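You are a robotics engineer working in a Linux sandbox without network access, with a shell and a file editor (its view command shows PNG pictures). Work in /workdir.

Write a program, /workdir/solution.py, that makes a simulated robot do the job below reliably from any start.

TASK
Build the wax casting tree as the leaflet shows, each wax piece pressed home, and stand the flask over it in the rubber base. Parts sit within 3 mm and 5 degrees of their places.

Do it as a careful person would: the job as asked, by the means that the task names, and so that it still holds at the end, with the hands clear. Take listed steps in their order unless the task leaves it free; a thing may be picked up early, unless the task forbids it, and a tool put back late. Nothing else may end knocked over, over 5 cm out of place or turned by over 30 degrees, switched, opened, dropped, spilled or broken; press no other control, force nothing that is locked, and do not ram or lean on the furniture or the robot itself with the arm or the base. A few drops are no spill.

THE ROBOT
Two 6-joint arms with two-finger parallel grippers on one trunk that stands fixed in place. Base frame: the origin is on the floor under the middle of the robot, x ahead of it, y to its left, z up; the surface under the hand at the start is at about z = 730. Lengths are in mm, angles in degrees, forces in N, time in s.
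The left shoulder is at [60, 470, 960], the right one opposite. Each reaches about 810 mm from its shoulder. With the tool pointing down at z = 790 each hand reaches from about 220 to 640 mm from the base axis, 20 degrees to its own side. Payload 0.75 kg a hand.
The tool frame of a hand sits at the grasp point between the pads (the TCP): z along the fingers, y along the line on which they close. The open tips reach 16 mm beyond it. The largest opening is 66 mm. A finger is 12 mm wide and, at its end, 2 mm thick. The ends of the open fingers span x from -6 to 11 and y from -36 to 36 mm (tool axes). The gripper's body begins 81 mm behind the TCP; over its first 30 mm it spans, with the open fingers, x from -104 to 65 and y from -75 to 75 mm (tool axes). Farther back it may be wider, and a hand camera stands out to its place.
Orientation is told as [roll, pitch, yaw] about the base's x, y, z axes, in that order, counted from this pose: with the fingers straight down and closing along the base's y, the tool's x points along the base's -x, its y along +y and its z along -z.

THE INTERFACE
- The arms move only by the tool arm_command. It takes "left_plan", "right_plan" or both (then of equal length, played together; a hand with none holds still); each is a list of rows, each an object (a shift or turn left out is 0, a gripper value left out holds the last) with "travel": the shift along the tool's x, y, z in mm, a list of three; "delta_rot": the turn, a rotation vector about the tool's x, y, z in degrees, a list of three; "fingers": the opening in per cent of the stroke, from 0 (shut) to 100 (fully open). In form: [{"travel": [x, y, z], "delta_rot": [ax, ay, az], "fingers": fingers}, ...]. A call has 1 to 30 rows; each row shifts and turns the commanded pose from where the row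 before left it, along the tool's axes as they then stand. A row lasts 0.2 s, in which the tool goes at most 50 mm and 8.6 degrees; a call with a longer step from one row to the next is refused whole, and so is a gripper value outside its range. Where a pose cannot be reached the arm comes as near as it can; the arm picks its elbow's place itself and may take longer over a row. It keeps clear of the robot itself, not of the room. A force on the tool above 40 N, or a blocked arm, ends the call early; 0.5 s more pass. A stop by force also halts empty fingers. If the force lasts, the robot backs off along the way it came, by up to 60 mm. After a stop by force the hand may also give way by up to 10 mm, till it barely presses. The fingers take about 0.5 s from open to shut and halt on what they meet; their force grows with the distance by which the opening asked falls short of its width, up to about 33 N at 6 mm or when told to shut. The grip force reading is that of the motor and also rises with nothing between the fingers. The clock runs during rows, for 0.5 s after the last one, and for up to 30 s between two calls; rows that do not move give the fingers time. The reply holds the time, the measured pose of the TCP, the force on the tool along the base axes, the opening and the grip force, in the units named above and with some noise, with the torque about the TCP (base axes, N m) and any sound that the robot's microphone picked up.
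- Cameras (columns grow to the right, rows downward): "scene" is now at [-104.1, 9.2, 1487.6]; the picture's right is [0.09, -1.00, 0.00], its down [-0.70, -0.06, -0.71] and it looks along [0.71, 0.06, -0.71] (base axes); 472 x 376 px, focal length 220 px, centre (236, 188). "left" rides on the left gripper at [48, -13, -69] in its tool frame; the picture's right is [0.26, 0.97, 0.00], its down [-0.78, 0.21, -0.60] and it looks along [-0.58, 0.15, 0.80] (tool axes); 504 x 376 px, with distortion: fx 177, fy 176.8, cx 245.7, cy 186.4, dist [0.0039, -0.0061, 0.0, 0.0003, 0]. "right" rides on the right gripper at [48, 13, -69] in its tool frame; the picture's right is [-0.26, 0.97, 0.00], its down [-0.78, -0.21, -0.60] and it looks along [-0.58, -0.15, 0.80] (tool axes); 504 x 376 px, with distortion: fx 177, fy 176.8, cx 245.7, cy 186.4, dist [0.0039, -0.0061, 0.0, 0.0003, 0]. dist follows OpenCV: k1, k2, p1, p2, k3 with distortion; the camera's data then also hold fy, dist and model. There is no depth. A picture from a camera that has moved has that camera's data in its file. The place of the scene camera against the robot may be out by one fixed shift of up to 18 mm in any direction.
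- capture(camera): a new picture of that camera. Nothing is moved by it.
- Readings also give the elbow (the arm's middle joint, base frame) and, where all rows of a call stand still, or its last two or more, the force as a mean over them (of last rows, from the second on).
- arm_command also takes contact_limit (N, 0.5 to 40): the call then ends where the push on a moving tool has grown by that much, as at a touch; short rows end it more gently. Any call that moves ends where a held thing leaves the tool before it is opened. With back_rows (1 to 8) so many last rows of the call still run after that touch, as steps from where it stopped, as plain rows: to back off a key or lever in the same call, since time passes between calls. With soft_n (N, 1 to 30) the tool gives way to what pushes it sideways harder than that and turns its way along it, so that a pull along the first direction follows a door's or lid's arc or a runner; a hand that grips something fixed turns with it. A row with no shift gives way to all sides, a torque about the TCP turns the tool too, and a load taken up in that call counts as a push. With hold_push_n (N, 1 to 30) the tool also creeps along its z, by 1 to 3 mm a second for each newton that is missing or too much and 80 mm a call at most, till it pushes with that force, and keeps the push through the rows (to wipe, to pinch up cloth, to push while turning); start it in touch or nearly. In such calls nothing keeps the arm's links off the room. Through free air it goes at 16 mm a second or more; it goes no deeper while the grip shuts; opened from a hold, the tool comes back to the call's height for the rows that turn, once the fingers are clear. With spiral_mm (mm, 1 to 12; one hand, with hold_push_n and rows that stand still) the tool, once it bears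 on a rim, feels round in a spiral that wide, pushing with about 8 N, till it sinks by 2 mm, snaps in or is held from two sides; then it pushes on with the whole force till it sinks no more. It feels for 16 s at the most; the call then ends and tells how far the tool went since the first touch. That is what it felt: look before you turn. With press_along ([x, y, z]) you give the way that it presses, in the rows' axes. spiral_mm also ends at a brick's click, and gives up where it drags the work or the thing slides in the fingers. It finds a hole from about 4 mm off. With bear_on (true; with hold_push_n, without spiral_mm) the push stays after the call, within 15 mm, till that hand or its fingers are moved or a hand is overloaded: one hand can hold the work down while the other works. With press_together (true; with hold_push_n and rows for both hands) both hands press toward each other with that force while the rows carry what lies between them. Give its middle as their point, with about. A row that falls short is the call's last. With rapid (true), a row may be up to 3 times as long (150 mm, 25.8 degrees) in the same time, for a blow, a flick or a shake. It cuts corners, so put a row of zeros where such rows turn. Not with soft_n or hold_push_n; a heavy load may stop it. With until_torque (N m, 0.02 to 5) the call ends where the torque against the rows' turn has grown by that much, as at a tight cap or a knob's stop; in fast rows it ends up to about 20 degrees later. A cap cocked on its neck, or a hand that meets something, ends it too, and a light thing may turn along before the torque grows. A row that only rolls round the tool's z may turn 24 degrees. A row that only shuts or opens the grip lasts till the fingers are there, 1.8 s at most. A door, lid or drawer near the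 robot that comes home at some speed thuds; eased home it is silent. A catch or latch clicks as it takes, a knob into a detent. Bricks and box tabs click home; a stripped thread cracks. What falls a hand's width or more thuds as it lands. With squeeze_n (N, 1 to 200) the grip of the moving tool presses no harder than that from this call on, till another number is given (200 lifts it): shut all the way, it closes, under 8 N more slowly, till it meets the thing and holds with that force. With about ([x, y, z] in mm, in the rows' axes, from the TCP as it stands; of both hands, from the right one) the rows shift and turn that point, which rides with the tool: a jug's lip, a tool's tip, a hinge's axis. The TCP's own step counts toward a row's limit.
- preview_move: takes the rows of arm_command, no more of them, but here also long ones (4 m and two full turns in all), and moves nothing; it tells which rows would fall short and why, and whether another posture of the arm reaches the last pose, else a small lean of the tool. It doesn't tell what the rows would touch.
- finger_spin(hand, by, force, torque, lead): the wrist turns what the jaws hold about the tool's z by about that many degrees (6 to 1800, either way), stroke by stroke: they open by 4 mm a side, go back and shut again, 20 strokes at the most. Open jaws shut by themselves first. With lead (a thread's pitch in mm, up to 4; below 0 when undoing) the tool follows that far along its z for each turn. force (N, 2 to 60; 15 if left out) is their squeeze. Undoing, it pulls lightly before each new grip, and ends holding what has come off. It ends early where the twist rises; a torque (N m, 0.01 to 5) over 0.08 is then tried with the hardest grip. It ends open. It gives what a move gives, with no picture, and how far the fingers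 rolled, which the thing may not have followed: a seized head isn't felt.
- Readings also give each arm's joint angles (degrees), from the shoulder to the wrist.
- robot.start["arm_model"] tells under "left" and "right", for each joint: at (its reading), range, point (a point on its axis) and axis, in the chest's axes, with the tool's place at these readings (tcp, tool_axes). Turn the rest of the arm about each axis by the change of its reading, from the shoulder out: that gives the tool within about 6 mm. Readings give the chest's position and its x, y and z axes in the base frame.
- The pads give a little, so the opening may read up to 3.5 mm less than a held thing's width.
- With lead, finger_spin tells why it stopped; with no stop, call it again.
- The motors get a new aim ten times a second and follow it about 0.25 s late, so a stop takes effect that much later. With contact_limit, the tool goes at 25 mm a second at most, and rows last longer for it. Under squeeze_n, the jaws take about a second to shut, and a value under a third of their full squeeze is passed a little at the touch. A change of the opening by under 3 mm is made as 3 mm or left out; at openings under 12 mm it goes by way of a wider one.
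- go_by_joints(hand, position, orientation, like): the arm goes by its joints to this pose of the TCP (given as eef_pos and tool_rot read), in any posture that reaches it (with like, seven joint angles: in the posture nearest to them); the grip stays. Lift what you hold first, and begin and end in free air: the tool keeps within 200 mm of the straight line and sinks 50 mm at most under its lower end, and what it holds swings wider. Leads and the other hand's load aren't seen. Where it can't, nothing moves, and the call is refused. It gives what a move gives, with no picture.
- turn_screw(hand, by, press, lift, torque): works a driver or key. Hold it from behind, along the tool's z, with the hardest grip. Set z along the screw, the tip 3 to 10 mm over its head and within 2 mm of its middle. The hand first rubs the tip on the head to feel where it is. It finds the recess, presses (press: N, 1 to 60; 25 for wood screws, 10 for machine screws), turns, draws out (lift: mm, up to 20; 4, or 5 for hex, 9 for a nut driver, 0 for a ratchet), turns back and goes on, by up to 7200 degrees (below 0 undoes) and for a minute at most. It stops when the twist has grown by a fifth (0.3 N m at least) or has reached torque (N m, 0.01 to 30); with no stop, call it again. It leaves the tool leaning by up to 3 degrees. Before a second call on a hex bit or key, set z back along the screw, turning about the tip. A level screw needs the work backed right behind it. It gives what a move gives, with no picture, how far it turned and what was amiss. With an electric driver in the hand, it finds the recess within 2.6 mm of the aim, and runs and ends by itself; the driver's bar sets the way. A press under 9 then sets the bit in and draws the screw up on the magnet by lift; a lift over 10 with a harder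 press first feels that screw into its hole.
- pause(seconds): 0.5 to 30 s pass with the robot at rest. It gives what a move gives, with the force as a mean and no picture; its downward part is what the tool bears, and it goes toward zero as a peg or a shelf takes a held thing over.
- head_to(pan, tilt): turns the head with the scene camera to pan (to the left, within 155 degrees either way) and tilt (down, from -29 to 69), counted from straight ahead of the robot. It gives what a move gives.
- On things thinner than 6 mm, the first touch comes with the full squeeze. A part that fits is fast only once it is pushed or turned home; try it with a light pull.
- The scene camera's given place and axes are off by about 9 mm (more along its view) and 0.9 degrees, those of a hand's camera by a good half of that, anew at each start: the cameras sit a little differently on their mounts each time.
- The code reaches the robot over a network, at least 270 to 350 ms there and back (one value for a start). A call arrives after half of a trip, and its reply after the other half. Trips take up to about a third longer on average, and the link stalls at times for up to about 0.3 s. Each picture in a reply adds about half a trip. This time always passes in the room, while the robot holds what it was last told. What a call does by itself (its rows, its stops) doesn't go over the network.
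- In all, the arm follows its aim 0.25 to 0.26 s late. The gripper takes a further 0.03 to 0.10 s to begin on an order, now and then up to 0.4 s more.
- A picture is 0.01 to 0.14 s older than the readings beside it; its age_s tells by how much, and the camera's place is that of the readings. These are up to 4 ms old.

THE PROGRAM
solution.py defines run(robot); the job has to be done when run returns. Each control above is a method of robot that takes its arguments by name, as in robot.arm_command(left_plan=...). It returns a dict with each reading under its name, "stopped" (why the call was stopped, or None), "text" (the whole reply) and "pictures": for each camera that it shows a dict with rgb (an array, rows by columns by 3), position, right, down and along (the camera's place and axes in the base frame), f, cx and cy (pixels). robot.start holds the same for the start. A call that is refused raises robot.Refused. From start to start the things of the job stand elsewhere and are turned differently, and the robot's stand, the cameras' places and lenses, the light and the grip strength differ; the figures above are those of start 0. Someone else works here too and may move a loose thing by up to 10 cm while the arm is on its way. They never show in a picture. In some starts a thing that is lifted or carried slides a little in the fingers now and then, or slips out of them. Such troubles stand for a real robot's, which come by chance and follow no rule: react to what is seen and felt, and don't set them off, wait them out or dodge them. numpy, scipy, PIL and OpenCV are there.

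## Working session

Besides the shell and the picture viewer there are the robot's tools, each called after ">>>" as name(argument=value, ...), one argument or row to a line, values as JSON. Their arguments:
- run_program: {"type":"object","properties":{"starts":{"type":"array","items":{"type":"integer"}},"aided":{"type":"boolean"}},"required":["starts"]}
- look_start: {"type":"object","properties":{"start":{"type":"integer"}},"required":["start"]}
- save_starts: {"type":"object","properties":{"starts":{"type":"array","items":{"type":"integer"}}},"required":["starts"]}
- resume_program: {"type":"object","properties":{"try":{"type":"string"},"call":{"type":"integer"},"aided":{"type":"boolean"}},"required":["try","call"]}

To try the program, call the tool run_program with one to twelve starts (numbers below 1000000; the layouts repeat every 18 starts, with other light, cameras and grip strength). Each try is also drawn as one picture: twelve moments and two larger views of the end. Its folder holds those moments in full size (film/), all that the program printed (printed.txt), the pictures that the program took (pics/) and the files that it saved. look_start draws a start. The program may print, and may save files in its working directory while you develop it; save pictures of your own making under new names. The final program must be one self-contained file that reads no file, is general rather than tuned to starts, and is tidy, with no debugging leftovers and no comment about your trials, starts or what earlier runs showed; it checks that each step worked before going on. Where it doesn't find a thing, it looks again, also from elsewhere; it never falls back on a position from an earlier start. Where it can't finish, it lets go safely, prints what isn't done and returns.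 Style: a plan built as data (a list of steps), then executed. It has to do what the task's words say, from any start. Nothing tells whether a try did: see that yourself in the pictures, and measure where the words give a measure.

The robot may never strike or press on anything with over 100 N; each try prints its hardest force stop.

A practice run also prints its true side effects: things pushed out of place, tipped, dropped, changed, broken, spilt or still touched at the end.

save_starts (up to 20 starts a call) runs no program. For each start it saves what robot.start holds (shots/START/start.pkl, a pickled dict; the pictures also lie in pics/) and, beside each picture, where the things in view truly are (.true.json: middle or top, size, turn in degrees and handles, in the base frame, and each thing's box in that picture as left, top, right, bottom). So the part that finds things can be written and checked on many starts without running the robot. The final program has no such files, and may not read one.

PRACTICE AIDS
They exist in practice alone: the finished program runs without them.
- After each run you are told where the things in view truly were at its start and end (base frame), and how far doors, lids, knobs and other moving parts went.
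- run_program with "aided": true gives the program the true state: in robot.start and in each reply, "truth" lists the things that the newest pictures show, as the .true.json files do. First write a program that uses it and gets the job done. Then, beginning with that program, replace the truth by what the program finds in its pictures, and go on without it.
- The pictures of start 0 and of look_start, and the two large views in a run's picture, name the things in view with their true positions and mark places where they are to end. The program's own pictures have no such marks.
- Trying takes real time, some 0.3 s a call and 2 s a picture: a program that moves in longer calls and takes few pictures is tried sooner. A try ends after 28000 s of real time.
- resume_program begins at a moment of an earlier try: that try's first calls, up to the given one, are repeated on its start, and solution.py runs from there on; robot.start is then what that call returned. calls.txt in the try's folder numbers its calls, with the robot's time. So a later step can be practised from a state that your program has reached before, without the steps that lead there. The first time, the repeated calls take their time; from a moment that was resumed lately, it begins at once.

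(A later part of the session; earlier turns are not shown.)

```bash
cd /workdir; cat src/j_handle.py src/k_job.py
```

```text
# ------------------------------------------------------------------------------------ handling

SLIDES = box(range(-7, 8), range(-7, 8), range(-42, 43, 3))
SLIDE_POSES = np.array([shift(x, 0, z) @ spin(angle, EY) for x, z, angle in SLIDES])
# The flask's way into the rim: height over its seat, tilt and sideways shift of its foot.
FLASK_WAY = np.array([(145, 0, 0), (120, 0, 0), (95, 0, 0), (70, 0, 0), (48, 0, 0),
                      (34, 5, -3), (22, 5, -4.5), (9.5, 5, -4.5), (8, 5, 7), (5, 0, 4)])


def settle(arm, goal, point, tolerance):
    """Nudges a point of the hand to where it would be with the tool at the goal."""
    for _ in range(5):
        now = carry(arm.tool.world(), point)
        error = carry(goal, point) - now
        if arm.force[2] > 12:
            raise Trouble(f"the {arm.name} hand has come down on something")
        if np.linalg.norm(error) < tolerance:
            return
        arm.nudge(now, error, np.ones(3))


def confirm(world, arm, body):
    """Makes sure that a thing stands where it is believed to be, or nearly."""
    view = arm.view()
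    if not world.fit(view, arm, [body]) and body.samples:
        body.loosen(spread((3, 3, 1), (4, 4, 8)), shift(*body.shape.middle))
        if not world.fit(view, arm, [body]):
            raise Lost(body)


def reach_for(world, arm, body, grip):
    """Brings the open fingers down round a thing, checking on the way that it is still there.

    The other arm is parked first if it is close, or if the thing is a part of the tree, which is about to be turned.
    """
    goal = lambda rise: raised(body.world() @ grip.take, rise)
    far = arm.angles_for(np.array([goal(rise) for rise in (70, 55, 40, HOVER)]))
    room = Room(world, arm, grip.opening, alone=True)
    above = next((q for q in far if room.at(q) > 10), arm.exact(goal(HOVER)))
    apart = Room(world, arm, grip.opening, spare=world.things + world.fixtures)
    if body.placed or min(apart.at(q, 50) for q in (above, arm.exact(goal(0)))) < 45:
        park(world, world.other(arm), priority=True)
    travel(world, arm, above, grip.opening)
    last, pinch = 2 * grip.low, carry(inverse(grip.hold), grip.frame[:3, 3])
    if body.name in LOOSE:
        confirm(world, arm, body)
    else:
        world.fit(arm.view(), arm)
    try:
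        for rise, step in ((18, 10), (last, 4)):
            arm.slide(goal(rise), step)
            confirm(world, arm, body)
        settle(arm, goal(last), pinch, 1.0)
    except Trouble:
        withdraw(arm, grip.opening)
        raise
    if grip.low:
        arm.press(goal(-1), carry(goal(0), pinch), 2)


def shut_on(arm, body, grip):
    arm.grip(0, rest=5)
    if abs(arm.gap - grip.width) > 1.5 + 0.1 * grip.width:
        withdraw(arm, grip.opening)
        raise Lost(body)


def withdraw(arm, gap, rise=HOVER + 10):
    arm.grip(gap, rest=4)
    arm.slide(raised(arm.tool.world(), rise), 6)


def pick(world, move):
    arm, body, grip = move.arm, move.body, move.grip
    reach_for(world, arm, body, grip)
    shut_on(arm, body, grip)
    body.T = body.T @ spin(grip.askew)
    body.attach(arm.tool)
    arm.move, arm.weight = move, FLASK_WEIGHT * (body is world.flask)
    turning = 6 if grip.aligns[2] < 5 else 0.6 if body.name in RACKS else 2
    body.loosen(spread((0.7, 2, 0.5), (3, 2, turning)), grip.frame)
    body.pin(inverse(grip.hold), spread((50, 0.25, 50), grip.aligns), grip.frame)
    arm.slide(shift(z=HOVER) @ arm.tool.world(), 4)
    check_hold(arm)
    study(world, arm, [arm])


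def study(world, arm, eyes, slack=1.0):
    """Finds anew how the thing sits in the fingers, allowing for ever larger slides; tells whether it was seen.

    If no fit is a clear one, the one that matches the most edge points is kept.
    """
    body, grip, views = arm.held, arm.move.grip.frame, [(eye, eye.view()) for eye in eyes]
    most, best = 0, world.belief.save()
    for sweep, mm, degrees in ((False, 1.2 * slack, 4 * slack), (True, 1.2, 4), (False, 5, 15)):
        if sweep and body is not world.flask:
            slides = grip @ SLIDE_POSES @ inverse(grip)
            scores = sum(view.scan(body, [body], world.scene(eye), body.world() @ slides) for eye, view in views)
            body.T = body.T @ slides[np.argmax(scores - 0.0005 * np.abs(SLIDES).sum(1))]
        body.loosen(spread((mm, 0.2, mm), (0.4, degrees, 0.1 if body.name in RACKS else degrees / 3)), grip)
        matched, clear = 0, True
        for eye, view in views:
            matched += world.fit(view, eye, [body]) * body.support * body.samples
            clear &= body.samples < 40 or body.support > body.least + 0.1 and body.footing > 0.45
        if matched and clear:
            return True
        if matched > most:
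            most, best = matched, world.belief.save()
    world.belief.restore(best)
    if not most and body is not world.flask:
        raise Lost(body)
    return most > 0


def post_observer(world, arm, seat):
    """Takes the free hand's camera to where it sees best how the held thing leans between the fingers."""
    mouth, size = carry(seat.world(), seat.depth * EZ), arm.held.shape.radius
    across = arm.tool.world()[:3, 1]

    def doubt(eyes):
        rays = (eyes - mouth)[:, None] / 130
        square = (rays ** 2).sum(-1, keepdims=True)
        sureness = (np.eye(3) - rays * rays.transpose(0, 2, 1) / square) / square + np.outer(across, across)
        return np.sqrt(np.diagonal(np.linalg.inv(sureness + 0.02 * np.eye(3)), axis1=1, axis2=2) @ [1, 1, 0.5]) / 2

    heights, ignored = ([1, 60, 120], world.things) if arm.held is world.flask else ([1, 10, 22], [arm.held])
    points = mouth + np.vstack([np.outer(heights, EZ), np.c_[circle(3.5, 4)[1:], np.full(4, heights[1] / 2)]])
    return watch(world, world.other(arm), points, (50 + 1.5 * size, 330), doubt, ignored=ignored)


def lower(world, move, eyes):
    """Feels a peg down to the mouth of its seat; tells whether it got there in line."""
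    arm, seat = move.arm, move.seat
    arm.slide(move.goal(seat.depth + 9), 4, relax=False)
    study(world, arm, eyes, 0.3)
    for _ in range(14):
        error = carry(seat.world(), seat.depth * EZ) - arm.held.position
        height, aside = -error[2], np.hypot(*error[:2])
        if height < 0.2:
            return aside < 2
        error[2] = np.clip(-1 - height, -2.5, 0) if aside < 0.7 + 0.2 * height else np.clip(2 - height, -2, 1)
        arm.nudge(arm.held.position, error, np.array([1, 1, 0.7]))
        check_hold(arm)
        if height > 2:
            arm.trim()
    return height < 1.5


def hook_in(world, move, eyes):
    """Lowers the flask over the tree, tilts its far edge into the rim, draws it against that and rights it.

    The arm's bias is learnt on the long way down; a second try starts just above the rim.
    """
    arm, seat = move.arm, move.seat
    way, start = unit((arm.held.middle - arm.tool.position) * [1, 1, 0]), move.miss()[1]
    for height, tilt, aside in FLASK_WAY[FLASK_WAY[:, 0] < max(start - 10, 23)]:
        foot = carry(seat.world(), height * EZ)
        tip = shift(*foot + aside * way - move.bias) @ spin(tilt, np.cross(EZ, way)) @ shift(*-foot)
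        arm.slide(tip @ move.goal(height), 4 if height > 40 else 2, relax=False)
        check_hold(arm)
        if height > seat.depth and start > 50:
            seen = study(world, arm, eyes, 0.3)
            error = arm.held.position - carry(seat.world(), height * EZ) - aside * way
            if height < FLASK_HEIGHT and not (seen and np.linalg.norm(error) < 8):
                raise Trouble("the flask is not in line with the tree")
            move.bias += 0.6 * error
    return True


def snapped(world):
    return any("snap" in sound for sound in world.sounds)


def enter(move):
    """Wiggles the thing down into its seat with a light push."""
    for force, sway in ((4, 2.5), (4, 3.5), (5, 4)):
        move.arm.press(move.goal(move.miss()[1] - 2), move.body.position, force, sway)
        check_hold(move.arm)
        aside, height = move.miss()
        if height < 2.5 or aside > move.seat.play + 0.5:
            return


def press_home(world, move):
    """Presses ever harder, as long as the thing stays in line, until it snaps."""
    for force in range(8, 25, 4):
        aside, height = move.miss()
        if snapped(world) or aside > 4.5 or height < -3.5:
            return
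        move.arm.press(move.goal(height - 0.7), move.body.position, force)
        check_hold(move.arm)


def sink(world, move, eyes):
    """Works a thing home from the mouth of its seat, looking after each push; tells whether it got there."""
    world.sounds, down = [], False
    for push in range(4):
        if down:
            press_home(world, move)
        else:
            enter(move)
        move.arm.slacken()
        world.base.loosen(spread((0.3, 0.3, 0), (0, 0, 0.7)))
        if snapped(world):
            return True
        study(world, move.arm, eyes)
        aside, height = move.miss()
        if aside > move.seat.play or not -3 < height < move.seat.depth - 3:
            return False
        if height < 2 and not move.seat.snaps:
            return True
        down = move.seat.snaps and (height < 2.5 or push > 0)
    return False


def back_off(move):
    """Lifts the held thing if it is in its seat or just over it."""
    aside, height = move.miss()
    if aside < move.body.shape.radius and height < move.seat.rise - 15:
        arm, rise = move.arm, move.seat.rise
        arm.slide(move.goal(rise) if arm.weight else shift(z=rise - height) @ arm.tool.world(), 4)


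def insert(world, move):
    """Takes the held thing to its seat and presses it home."""
    arm, body, seat = move.arm, move.body, move.seat
    approach = hook_in if body is world.flask else lower
    back_off(move)
    travel(world, arm, arm.exact(move.goal(seat.rise)))
    eyes = [world.other(arm), arm] if post_observer(world, arm, seat) else [arm]
    for attempt in range(3):
        study(world, arm, eyes)
        if headroom(world, arm, body, arm.gap, move.goal(0)) < attempt - 1.5:
            raise Trouble(f"the {body.name} sits askew in the fingers")
        if approach(world, move, eyes) and sink(world, move, eyes):
            return
        arm.slide(shift(z=seat.depth + 14 - move.miss()[1]) @ arm.tool.world(), 4)
    raise Trouble(f"the {body.name} does not go in")


def let_go(arm, parent):
    if arm.weight:
        arm.weight = 0
        arm.slacken()
    arm.held.attach(parent)
    arm.move = None


def release(world, move):
    """Lets go of a thing in its seat, and looks whether it stays there."""
    arm, body, seat = move.arm, move.body, move.seat
    let_go(arm, seat.parent)
    turn_ = wrap(heading(inverse(seat.T) @ body.T), 90 if body in (world.red, world.green) else 360)
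    body.reset(seat.parent, seat.T @ spin(turn_), spread(0.2 if seat.snaps else 0.7, (0.5, 0.5, 1)))
    seat.filled = body.placed = seat.snaps
    withdraw(arm, arm.gap + 10)
    confirm(world, arm, body)
    if np.abs(move.miss()).max() > 2.5:
        raise Trouble(f"the {body.name} is not in its seat")
    seat.filled, body.placed = True, seat.parent is not world.board


def set_down(world, move):
    """Leaves the held thing on the bare board; how it has come to rest is still to be seen."""
    arm, body = move.arm, move.body
    travel(world, arm, arm.exact(move.goal(move.seat.rise)))
    arm.slide(move.goal(0), 3)
    let_go(arm, world.board)
    withdraw(arm, arm.gap + 10)
    forget(world, body)


def forget(world, body):
    """Takes the hands clear of a thing whose place is in doubt, and strikes it off the known things."""
    with contextlib.suppress(Trouble):
        clear_hands(world)
    world.things = [thing for thing in world.things if thing is not body]


def deliver(world, move):
    if move.seat.depth:
        insert(world, move)
        release(world, move)
    else:
        set_down(world, move)


def put_away(world, arm, places=(stands, clearings)):
    """Frees a hand: what it holds goes into a hole of the board if it can, or else onto the bare board."""
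    for seats in places:
        with contextlib.suppress(Trouble):
            if arm.held:
                back_off(arm.move)
                move = plan_stow(world, arm, seats(world, arm.held))
                if move:
                    arm.move = move
                    deliver(world, move)
    if arm.held:
        raise Trouble(f"the {arm.held.name} cannot be put down")


def swing(world, arm, angle):
    """Takes a hand that grips the tree round the base's axis, and looks how far the tree has followed."""
    base, start = world.base, arm.tool.world()
    arm.follow([arm.exact(T @ start) for T in arc(world, angle, 3 + int(abs(angle) / 2))[1:]], relax=False)
    base.T = base.T @ spin(0.8 * heading(arm.tool.world() @ inverse(start)))
    base.loosen(spread((0.5, 0.5, 0), (0, 0, 4)))
    world.board.loosen(spread((1, 1, 0), (0, 0, 0.3)))
    world.fit(arm.view(), arm)


def turn_tree(world, handle, angle, tolerance):
    """Turns the tree with its base, by its topmost part, until it stands at an angle to the board."""
    missing = lambda: angle - heading(inverse(world.board.world()) @ world.red.world())
    for _ in range(4):
        if abs(missing()) < tolerance and world.base.T[2, 3] < 1.5:
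            return
        arm, grip, rest = plan_turn(world, handle, missing())
        reach_for(world, arm, handle, grip)
        shut_on(arm, handle, grip)
        with contextlib.suppress(Trouble):
            for _ in range(3):
                if abs(missing() - rest) > tolerance / 2 or world.base.T[2, 3] > 1.5:
                    swing(world, arm, missing() - rest)
        arm.slacken()
        withdraw(arm, grip.opening)
        world.base.loosen(spread((0.3, 0.3, 0), (0, 0, 1.5)))
        world.fit(arm.view(), arm)
    if abs(missing()) > 2 * tolerance:
        raise Trouble("the tree does not turn")


# ----------------------------------------------------------------------------------------- job

def write_off(world, body):
    """Forgets the place of a thing that was moved or has slipped; what is left in the fingers is set down."""
    for arm in world.arms:
        if arm.held is body and arm.gap > 1.2:
            put_away(world, arm, [clearings])
        elif arm.held is body:
            let_go(arm, world.board)
            world.things.remove(body)
    forget(world, body)


def find_missing(world):
    for body in itertools.chain(*reversed(world.stock.values())):
        if not body.placed and (body not in world.things or body.name in LOOSE and body.misses >= 2):
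            find(world, body)


def fill(world, name, seats):
    """Fills each of the seats with a thing of the given kind.

    After a setback the step is tried again; after two in a row the thing is gripped or sought anew.
    """
    move, setbacks = None, 0
    for _ in range(9 + 3 * len(seats)):
        if all(seat.filled for seat in seats):
            return
        try:
            if not (move and move.arm.held):
                find_missing(world)
                move = plan_step(world, name, seats)
                pick(world, move)
            deliver(world, move.arm.move)
            setbacks = 0
        except Trouble as trouble:
            setbacks += 1
            if setbacks > 6:
                raise
            print(f"Trying again: {trouble}.")
            if isinstance(trouble, Lost) and not trouble.body.placed:
                write_off(world, trouble.body)
            elif setbacks % 2 == 0 and move and move.arm.held:
                put_away(world, move.arm)
            elif setbacks % 2 == 0 and move and not move.body.placed:
                write_off(world, move.body)
    raise Trouble("too many setbacks")


def take_stance(world):
    world.builder, angle = plan_stance(world)
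    turn_tree(world, world.red, angle, 5)


def free_hands(world):
    """Puts down what the hands hold, if need be where it is, and takes them clear."""
    for arm in world.arms:
        with contextlib.suppress(Trouble):
            if arm.held:
                put_away(world, arm)
        with contextlib.suppress(Trouble):
            if arm.held:
                let_go(arm, world.board)
                withdraw(arm, arm.gap + 10)
    with contextlib.suppress(Trouble):
        clear_hands(world)


def make_plan(world):
    """The leaflet's steps, as (what, action, arguments)."""
    trunk = lambda parent, top: [Seat(parent, shift(z=top - PEG), SQUARE)]
    cups = lambda parent, places, top: [Seat(parent, shift(x, y, top - PEG), FLAT) for x, y in places]
    any_way = spins(*range(0, 360, 15))
    rim = [Seat(world.base, shift(z=BASE_FLOOR), any_way, BASE_RIM - BASE_FLOOR, rise=165, play=5, snaps=False)]
    return [
        ("find the board", find_board, ()),
        ("find the tiers and the flask", find_missing, ()),
        ("press the red tier into the base", fill, ("red", trunk(world.base, BOSS_TOP))),
        ("bring the cups within reach", take_stance, ()),
        ("press the rings into the red cups", fill, ("ring", cups(world.red, RED_CUPS, RED_CUP_TOP))),
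        ("press the green tier into the red one", fill, ("green", trunk(world.red, RED_TOP))),
        ("press the leaves into the green cups", fill, ("leaf", cups(world.green, GREEN_CUPS, GREEN_CUP_TOP))),
        ("press the fan into the top", fill, ("fan", cups(world.green, [(0, 0)], GREEN_TOP))),
        ("leave the tree square to the board", turn_tree, (world.stock["fan"][0], 0, 1.8)),
        ("stand the flask in the base", fill, ("flask", rim)),
        ("take the hands clear", clear_hands, ()),
    ]


def carry_out(world, action, arguments):
    """Does a step, if need be a second time from free hands; tells whether it is done."""
    for verdict in ("Starting the step anew", "Giving up"):
        try:
            action(world, *arguments)
            return True
        except (Trouble, ValueError) as trouble:
            print(f"{verdict}: {trouble}.")
            free_hands(world)
    return False


def run(robot):
    world = World(robot)
    plan = make_plan(world)
    for number, (what, action, arguments) in enumerate(plan):
        if not carry_out(world, action, arguments):
            print("Not done: " + "; ".join(step[0] for step in plan[number:]) + ".")
            return
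        print(f"Done: {what}.")
```

```bash
cd /workdir; cat src/i_grasp.py
```

```text
# ------------------------------------------------------------------------------------ planning

class Grip:
    """A way to hold a thing. Its frame lies between the pads, with y along the closing line and z up.

    aligns: how truly the pads line the thing up, in degrees about the frame's axes.
    askew: how far the thing turns in its rack to suit the pads. low: the tips rest on the board.
    """

    def __init__(self, frame, tilt, width, opening, cost, aligns, askew=0, bite=5, low=False, roll=0):
        self.frame, self.width, self.opening, self.cost = frame, width, opening, cost
        self.aligns, self.askew, self.low = np.array(aligns), askew, low
        self.hold = frame @ lean(0, tilt, roll) @ shift(-3, 0, bite - 16)
        self.take = spin(askew) @ self.hold


def face_grips(height, width, stiff=False):
    """Grips on the faces of a flat piece; a stiff one does not quite line up with the pads."""
    return [Grip(spin(side) @ shift(z=height), tilt, width, 22 + abs(askew) / 4,
                 abs(tilt - 42) / 5 + abs(askew) / 4 + 30 * bool(stiff and askew),
                 (1, 50, 50 if stiff and not askew else 1), askew)
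            for side, tilt, askew in box((-90, 90), range(22, 63, 5), (0, -9, 9, -17, 17, -25, 25))]


def edge_grips(height, width):
    return [Grip(spin(side) @ shift(z=height), tilt, width, width + 14, 8 + abs(tilt - 42) / 5, (50, 50, 50))
            for side, tilt in box((0, 180), range(22, 73, 5))]


def low_grips(name, tilts):
    """Grips on the edges of a flat piece that lies on the board."""
    height, width, lying = EDGES[name]
    return [Grip(spin(side) @ shift(lying - 5 - abs(90 - tilt) / 20, 0, height), tilt, width, width + 12,
                 abs(tilt - np.median(tilts)) / 3, (50, 50, 50), low=True, roll=roll)
            for side, tilt, roll in box((0, 180), tilts, (0, 180))]


def trunk_grips(height, width):
    return [Grip(spin(side) @ shift(z=height), tilt, width, 30, abs(tilt - 35) / 5, (1, 50, 50))
            for side, tilt in box(range(0, 360, 15), range(5, 70, 10))]


def wall_grips(radius, top, width):
    return [Grip(spin(angle) @ shift(radius, 0, top - 9 + tilt / 12) @ spin(side), tilt, width, 28,
                 abs(tilt - 20) / 5, (4, 50, 50), bite=9)
            for angle, side, tilt in box(range(0, 360, 15), (-90, 90), (0, 10, 20, 30, 40, 48, 55))]


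def cup_grips(cups, top):
    return [Grip(shift(x, y, top - 4) @ spin(side), tilt, 10.2, 22, 10, (1, 50, 50))
            for x, y in cups for side, tilt in box(range(0, 360, 15), range(65, 140, 15))]


# Where a flat piece is widest, how wide it is there, and how high its edges lie when it is on its side.
EDGES = {"ring": (25, 21.6, 3.3), "leaf": (26.5, 16.2, 2.5), "fan": (35.5, 20.8, 2.3)}
GRIPS = {"ring": face_grips(31, 6.7), "leaf": face_grips(30, 3.8, stiff=True), "fan": face_grips(32, 3.8, stiff=True),
         "red": trunk_grips(39, 12.2), "green": trunk_grips(47, 11),
         "flask": wall_grips(FLASK_RADIUS - 1, FLASK_HEIGHT, 2.8)}
GRIPS |= {name: GRIPS[name] + edge_grips(*EDGES[name][:2]) + low_grips(name, range(46, 65, 4)) for name in RACKS}
# These grips only serve to set a thing down in a handier way.
ROUGH_GRIPS = {"red": cup_grips(RED_CUPS, RED_CUP_TOP), "green": cup_grips(GREEN_CUPS, GREEN_CUP_TOP), "flask": [],
               **{name: low_grips(name, range(66, 115, 8)) for name in RACKS}}
# How a thing is set down on the bare board: how far it leans, and how it is turned about its own axis.
RESTS = {"red": (48, 45), "green": (56, 0), "flask": (0, 0), **{name: (90, 0) for name in RACKS}}
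HANDY_YAWS = (265, 285, 305)
SQUARE, FLAT = spins(0, 90, 180, 270), spins(0, 180)


class Seat:
    """A place for a thing: its frame, the attitudes that the thing may take in it, and how it goes in.

    depth: how far it sinks in; 0 on the bare board. rise: the height it is brought in at.
    play: how far off it may seem once it is in.
    """

    def __init__(self, parent, T, attitudes, depth=PEG, rise=PEG + HOVER, play=2.5, snaps=True):
        self.parent, self.T, self.attitudes, self.play = parent, T, attitudes, play
        self.depth, self.rise, self.snaps, self.filled = depth, rise, snaps, False

    def world(self):
        return self.parent.world() @ self.T


class Move:
    """An arm takes a thing by a grip to a seat, where it stands in one of the seat's attitudes."""

    def __init__(self, arm, body, grip, seat, attitude):
        self.arm, self.body, self.grip, self.seat, self.attitude = arm, body, grip, seat, attitude
        self.bias = np.zeros(3)

    def goal(self, rise):
        """The tool's pose with the held thing so far above its seat.

        High up, the thing may lean towards the arm to spare that a full stretch.
        """
        foot, hold = self.seat.world() @ shift(z=rise), self.attitude @ inverse(self.body.T)
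        axis = unit(np.cross(foot[:3, 3] - self.arm.kinematics.shoulder, EZ)) @ foot[:3, :3]
        angles = np.linspace(0, np.clip((rise - PEG - HOVER) / 9, 0, 14), 8)
        poses = np.array([foot @ spin(angle, axis) @ hold for angle in angles])
        return poses[np.argmin(strain(self.arm.angles_for(poses)) + angles / 10)]

    def miss(self):
        """How far the foot of the thing is beside and above its seat."""
        x, y, z = carry(inverse(self.seat.world()), self.body.position)
        return np.hypot(x, y), z


def strain(q):
    """How awkward postures are: stretched out, with a straight wrist or near a joint's stop."""
    over = [(q[..., 1] - 52) / 4, (30 - q[..., 4]) / 6, (np.abs(q[..., 3]) - 110) / 15, (np.abs(q[..., 5]) - 130) / 15,
            (q[..., 4] - 105) / 6, (52 - q[..., 2]) / 7]
    return np.nan_to_num((np.maximum(over, 0) ** 2).sum(0), nan=np.inf)


def reach_cost(arm, poses, rises):
    """The strain of tool poses and of the places straight above them."""
    costs = [strain(arm.angles_for(shift(z=rise) @ poses.reshape(-1, 4, 4))) for rise in rises]
    return np.max(costs, axis=0).reshape(poses.shape[:-2])


def raised(T, rise):
    """A tool pose drawn back upwards in the plane between the fingers."""
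    return shift(*rise * unit(EZ - T[2, 1] * T[:3, 1])) @ T


def headroom(world, arm, body, gap, T):
    """The least clearance of the hand on its way down to a tool pose."""
    room = Room(world, arm, gap, spare=[body], alone=True)
    return min(room.at(q, 8) for q in arm.angles_for(np.array([raised(T, rise) for rise in (0, 12, HOVER)])))


def pick_headroom(world, arm, body, grip):
    """The least clearance of the open hand on its way to a grip; that to the thing itself counts double."""
    T = body.world() @ grip.take
    room = headroom(world, arm, body, grip.opening, raised(T, 7 * grip.low))
    for q in arm.angles_for(np.array([raised(T, rise) for rise in (0, 8, 16)])) if room > 0 else ():
        points, radii = arm.balls(q, grip.opening)
        room = min(room, 2 * body.shape.clearance(carry(inverse(body.world()), points), radii, 8))
    return room


def crowding(clearance):
    return np.inf if clearance < 2 else 40 / clearance - 5


def by_cost(option):
    return option[0]


def cheapest(costs, extra):
    """The index with the least sum of a known cost and an extra one that is dear to work out."""
    best = np.inf, None
    for tried, i in enumerate(np.argsort(costs, axis=None)):
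        index = np.unravel_index(i, costs.shape)
        if costs[index] >= best[0] or best[1] and tried > 300:
            break
        best = min(best, (costs[index] + extra(*index), index), key=by_cost)
    return best


def slant(body):
    return angle_between(body.world()[:3, 2], EZ)


def plan_move(world, arm, body, seat):
    """The best way for an arm to take a thing to a seat, with its cost."""
    upright = slant(body) < 30
    grips = [grip for grip in GRIPS[body.name] + ROUGH_GRIPS[body.name] * (not seat.depth)
             if (upright or not grip.askew) and not (grip.low and (upright or seat.snaps))]
    takes = body.world() @ np.array([grip.take for grip in grips])
    costs = reach_cost(arm, takes, (0, HOVER)) / 2 + [grip.cost for grip in grips] + (takes[:, 2, 1] / 0.2) ** 2
    grips, costs = list(itertools.compress(grips, costs < 100)), costs[costs < 100]
    if not grips:
        return np.inf, None
    places = seat.world() @ seat.attitudes @ np.array([[grip.hold] for grip in grips])
    costs = costs[:, None] + reach_cost(arm, places, (0, min(seat.rise, 80)))
    picking = functools.cache(lambda i: crowding(pick_headroom(world, arm, body, grips[i])))
    cost, index = cheapest(costs, lambda i, j: picking(i) if picking(i) == np.inf else
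                           picking(i) + crowding(headroom(world, arm, body, grips[i].width + 9, places[i, j])))
    return cost, index and Move(arm, body, grips[index[0]], seat, seat.attitudes[index[1]])


def neighbours(world, body):
    """The middles on the board and the radii of all things but one."""
    others = [thing for thing in world.things if thing not in (body, world.board)]
    middles = carry(inverse(world.board.world()), [thing.middle for thing in others])[:, :2]
    return middles, np.array([thing.shape.half[1] for thing in others])


def stands(world, body):
    """The free holes on the board where a wax part can be stood for a new grip."""
    middles, radii = neighbours(world, body)
    if body.name in RACKS:
        yaws = (0, -20, 20) if slant(body) < 30 else (0, -20, 20, -45, 45, 90)
        holes, attitudes = itertools.chain(*RACKS.values(), PUCKS), FLAT
    else:
        holes, yaws, attitudes = [] if body is world.flask else PUCKS, (0,), SQUARE
    return [Seat(world.board, shift(x, y, RACK_TOP - PEG) @ spin(yaw), attitudes, snaps=False) for x, y in holes
            if (cdist([(x, y)], middles) > radii + body.shape.half[1] + 3).all() for yaw in yaws]


def clearings(world, body, yaws=range(0, 360, 30)):
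    """Some of the roomiest spots on the bare board, where a thing can be set down with its top towards the yaws."""
    tilt, turn_ = RESTS[body.name]
    rest = spin(tilt, EY) @ spin(turn_)
    corners = carry(rest, body.shape.corners)
    rest = shift(-corners[:, 0].mean(), 0, 3 - corners[:, 2].min()) @ rest
    attitudes = (spins(*yaws)[:, None] @ rest @ SQUARE).reshape(-1, 4, 4)
    middles, radii = neighbours(world, body)
    spots = box(range(-120, 90, 20), range(-270, 70, 20))
    spots = spots[cdist(spots, PUCKS).min(1) > body.shape.half[1] + 25]
    room = (cdist(spots, middles) - radii).min(1) + world.rng.uniform(0, 70, len(spots))
    roomiest = spots[np.argsort(-room)[::3][:8]]
    return [Seat(world.board, shift(x, y), attitudes, depth=0, snaps=False) for x, y in roomiest]


def plan_relay(world, arms, body, seat):
    """The best move of a wax part to a stand from which one of the arms can take it on to its seat."""
    best, home = (np.inf, None), body.T
    for stand in stands(world, body):
        body.T = stand.T
        onward = min(plan_move(world, arm, body, seat)[0] for arm in arms)
        body.T = home
        for arm in world.arms if onward < best[0] else ():
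            cost, move = plan_move(world, arm, body, stand)
            best = min(best, (cost + onward, move), key=by_cost)
    return best


def plan_stow(world, arm, seats):
    """The best move of the held thing to one of the seats, or None."""
    moves = [Move(arm, arm.held, arm.move.grip, seat, attitude) for seat in seats for attitude in seat.attitudes]
    goals = np.reshape([move.seat.world() @ move.attitude @ inverse(arm.held.T) for move in moves], (-1, 4, 4))
    room = lambda i: crowding(headroom(world, arm, arm.held, arm.gap + 10, goals[i]))
    index = moves and cheapest(reach_cost(arm, goals, (0, PEG + HOVER)), room)[1]
    return moves[index[0]] if index else None


def plan_rescue(world, body, seat):
    """A move that sets a thing down in a handier way, or clears another one out of its way; or None."""
    def urgency(thing):
        if thing is body:
            return 0 if slant(body) > 70 else 100
        return cdist([thing.middle[:2]], [body.middle[:2], seat.world()[:2, 3]]).min() - thing.shape.half[1]

    loose = [thing for thing in world.things if thing is body or thing.name in LOOSE and not thing.placed]
    for thing in sorted((thing for thing in loose if urgency(thing) <= 100), key=urgency):
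        for spot in clearings(world, thing, HANDY_YAWS):
            cost, move = min((plan_move(world, arm, thing, spot) for arm in world.arms), key=by_cost)
            if cost < 60:
                return move
    return None


def plan_step(world, name, seats):
    """The next move towards filling one of the seats with a thing of the given kind."""
    bodies = [body for body in world.stock[name] if not body.placed]
    seats, arms = [seat for seat in seats if not seat.filled], world.arms
    if name in RACKS:
        arms, side = [world.builder], np.sign(world.builder.kinematics.shoulder[1])
        bodies.sort(key=lambda body: -side * body.position[1])
        seats.sort(key=lambda seat: side * seat.T[1, 3])
    for body in bodies:
        cost, move = min((plan_move(world, arm, body, seats[0]) for arm in arms), key=by_cost)
        if cost > 25:
            detour, relay = plan_relay(world, arms, body, seats[0])
            move = relay if detour + 15 < cost else move
        if move:
            return move
    move = plan_rescue(world, bodies[0], seats[0])
    if not move:
        raise Lost(bodies[0], "cannot be taken to its place")
    return move


def arc(world, angle, count):
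    """The movements that turn the base through an angle in so many steps, and leave it level in its ring."""
    start, goal = world.base.world(), world.board.world() @ spin(heading(world.base.T) + angle)
    return np.array([between(start, goal, share) @ inverse(start) for share in np.linspace(0, 1, count + 1)])


def plan_turn(world, handle, angle):
    """The arm and the grip that take a part of the tree farthest through an angle, and the angle that is left."""
    grips = [grip for grip in GRIPS[handle.name] if not (grip.askew or grip.low)]
    for share in (1, 0.85, 0.7, 0.55):
        poses = np.array([arc(world, share * angle + 4 * np.sign(angle), 3) @ handle.world() @ grip.hold
                          for grip in grips])
        costs = np.array([reach_cost(arm, poses, (0, HOVER)).max(1) for arm in world.arms])
        room = lambda i, j: min(headroom(world, world.arms[i], handle, grips[j].opening, T) for T in poses[j])
        index = cheapest(costs + [grip.cost for grip in grips], lambda i, j: crowding(room(i, j)))[1]
        if index:
            return world.arms[index[0]], grips[index[1]], (1 - share) * angle
    raise Trouble("no way to turn the tree")


def plan_stance(world):
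    """Which arm sets the flat pieces, and how far the base is turned to bring their cups within its reach."""
    red = shift(z=BOSS_TOP - PEG)
    green = red @ shift(z=RED_TOP - PEG)
    seats = np.array([red @ shift(x, y, RED_CUP_TOP - PEG) for x, y in RED_CUPS]
                     + [green @ shift(x, y, GREEN_CUP_TOP - PEG) for x, y in GREEN_CUPS])
    holds = np.array([grip.hold for grip in GRIPS["ring"] if grip.cost < 5 and not (grip.askew or grip.low)])
    takes = {name: np.array([grip.take for grip in GRIPS[name] if grip.cost < 15 and not grip.low]) for name in RACKS}
    pieces = [piece.world() @ takes[name] for name in RACKS for piece in world.stock[name]]
    options = []
    for arm in world.arms:
        relays = sum(reach_cost(arm, poses, [0]).min() > 15 for poses in pieces)
        for angle in (0, -20, 20, -28, 28, -36, 36):
            worst = reach_cost(arm, world.board.world() @ spin(angle) @ seats[:, None] @ holds, [0]).min(1).max()
            options.append((worst + 3 * relays + (4 + abs(angle) / 20) * bool(angle), arm, angle))
    return min(options, key=by_cost)[1:]
```

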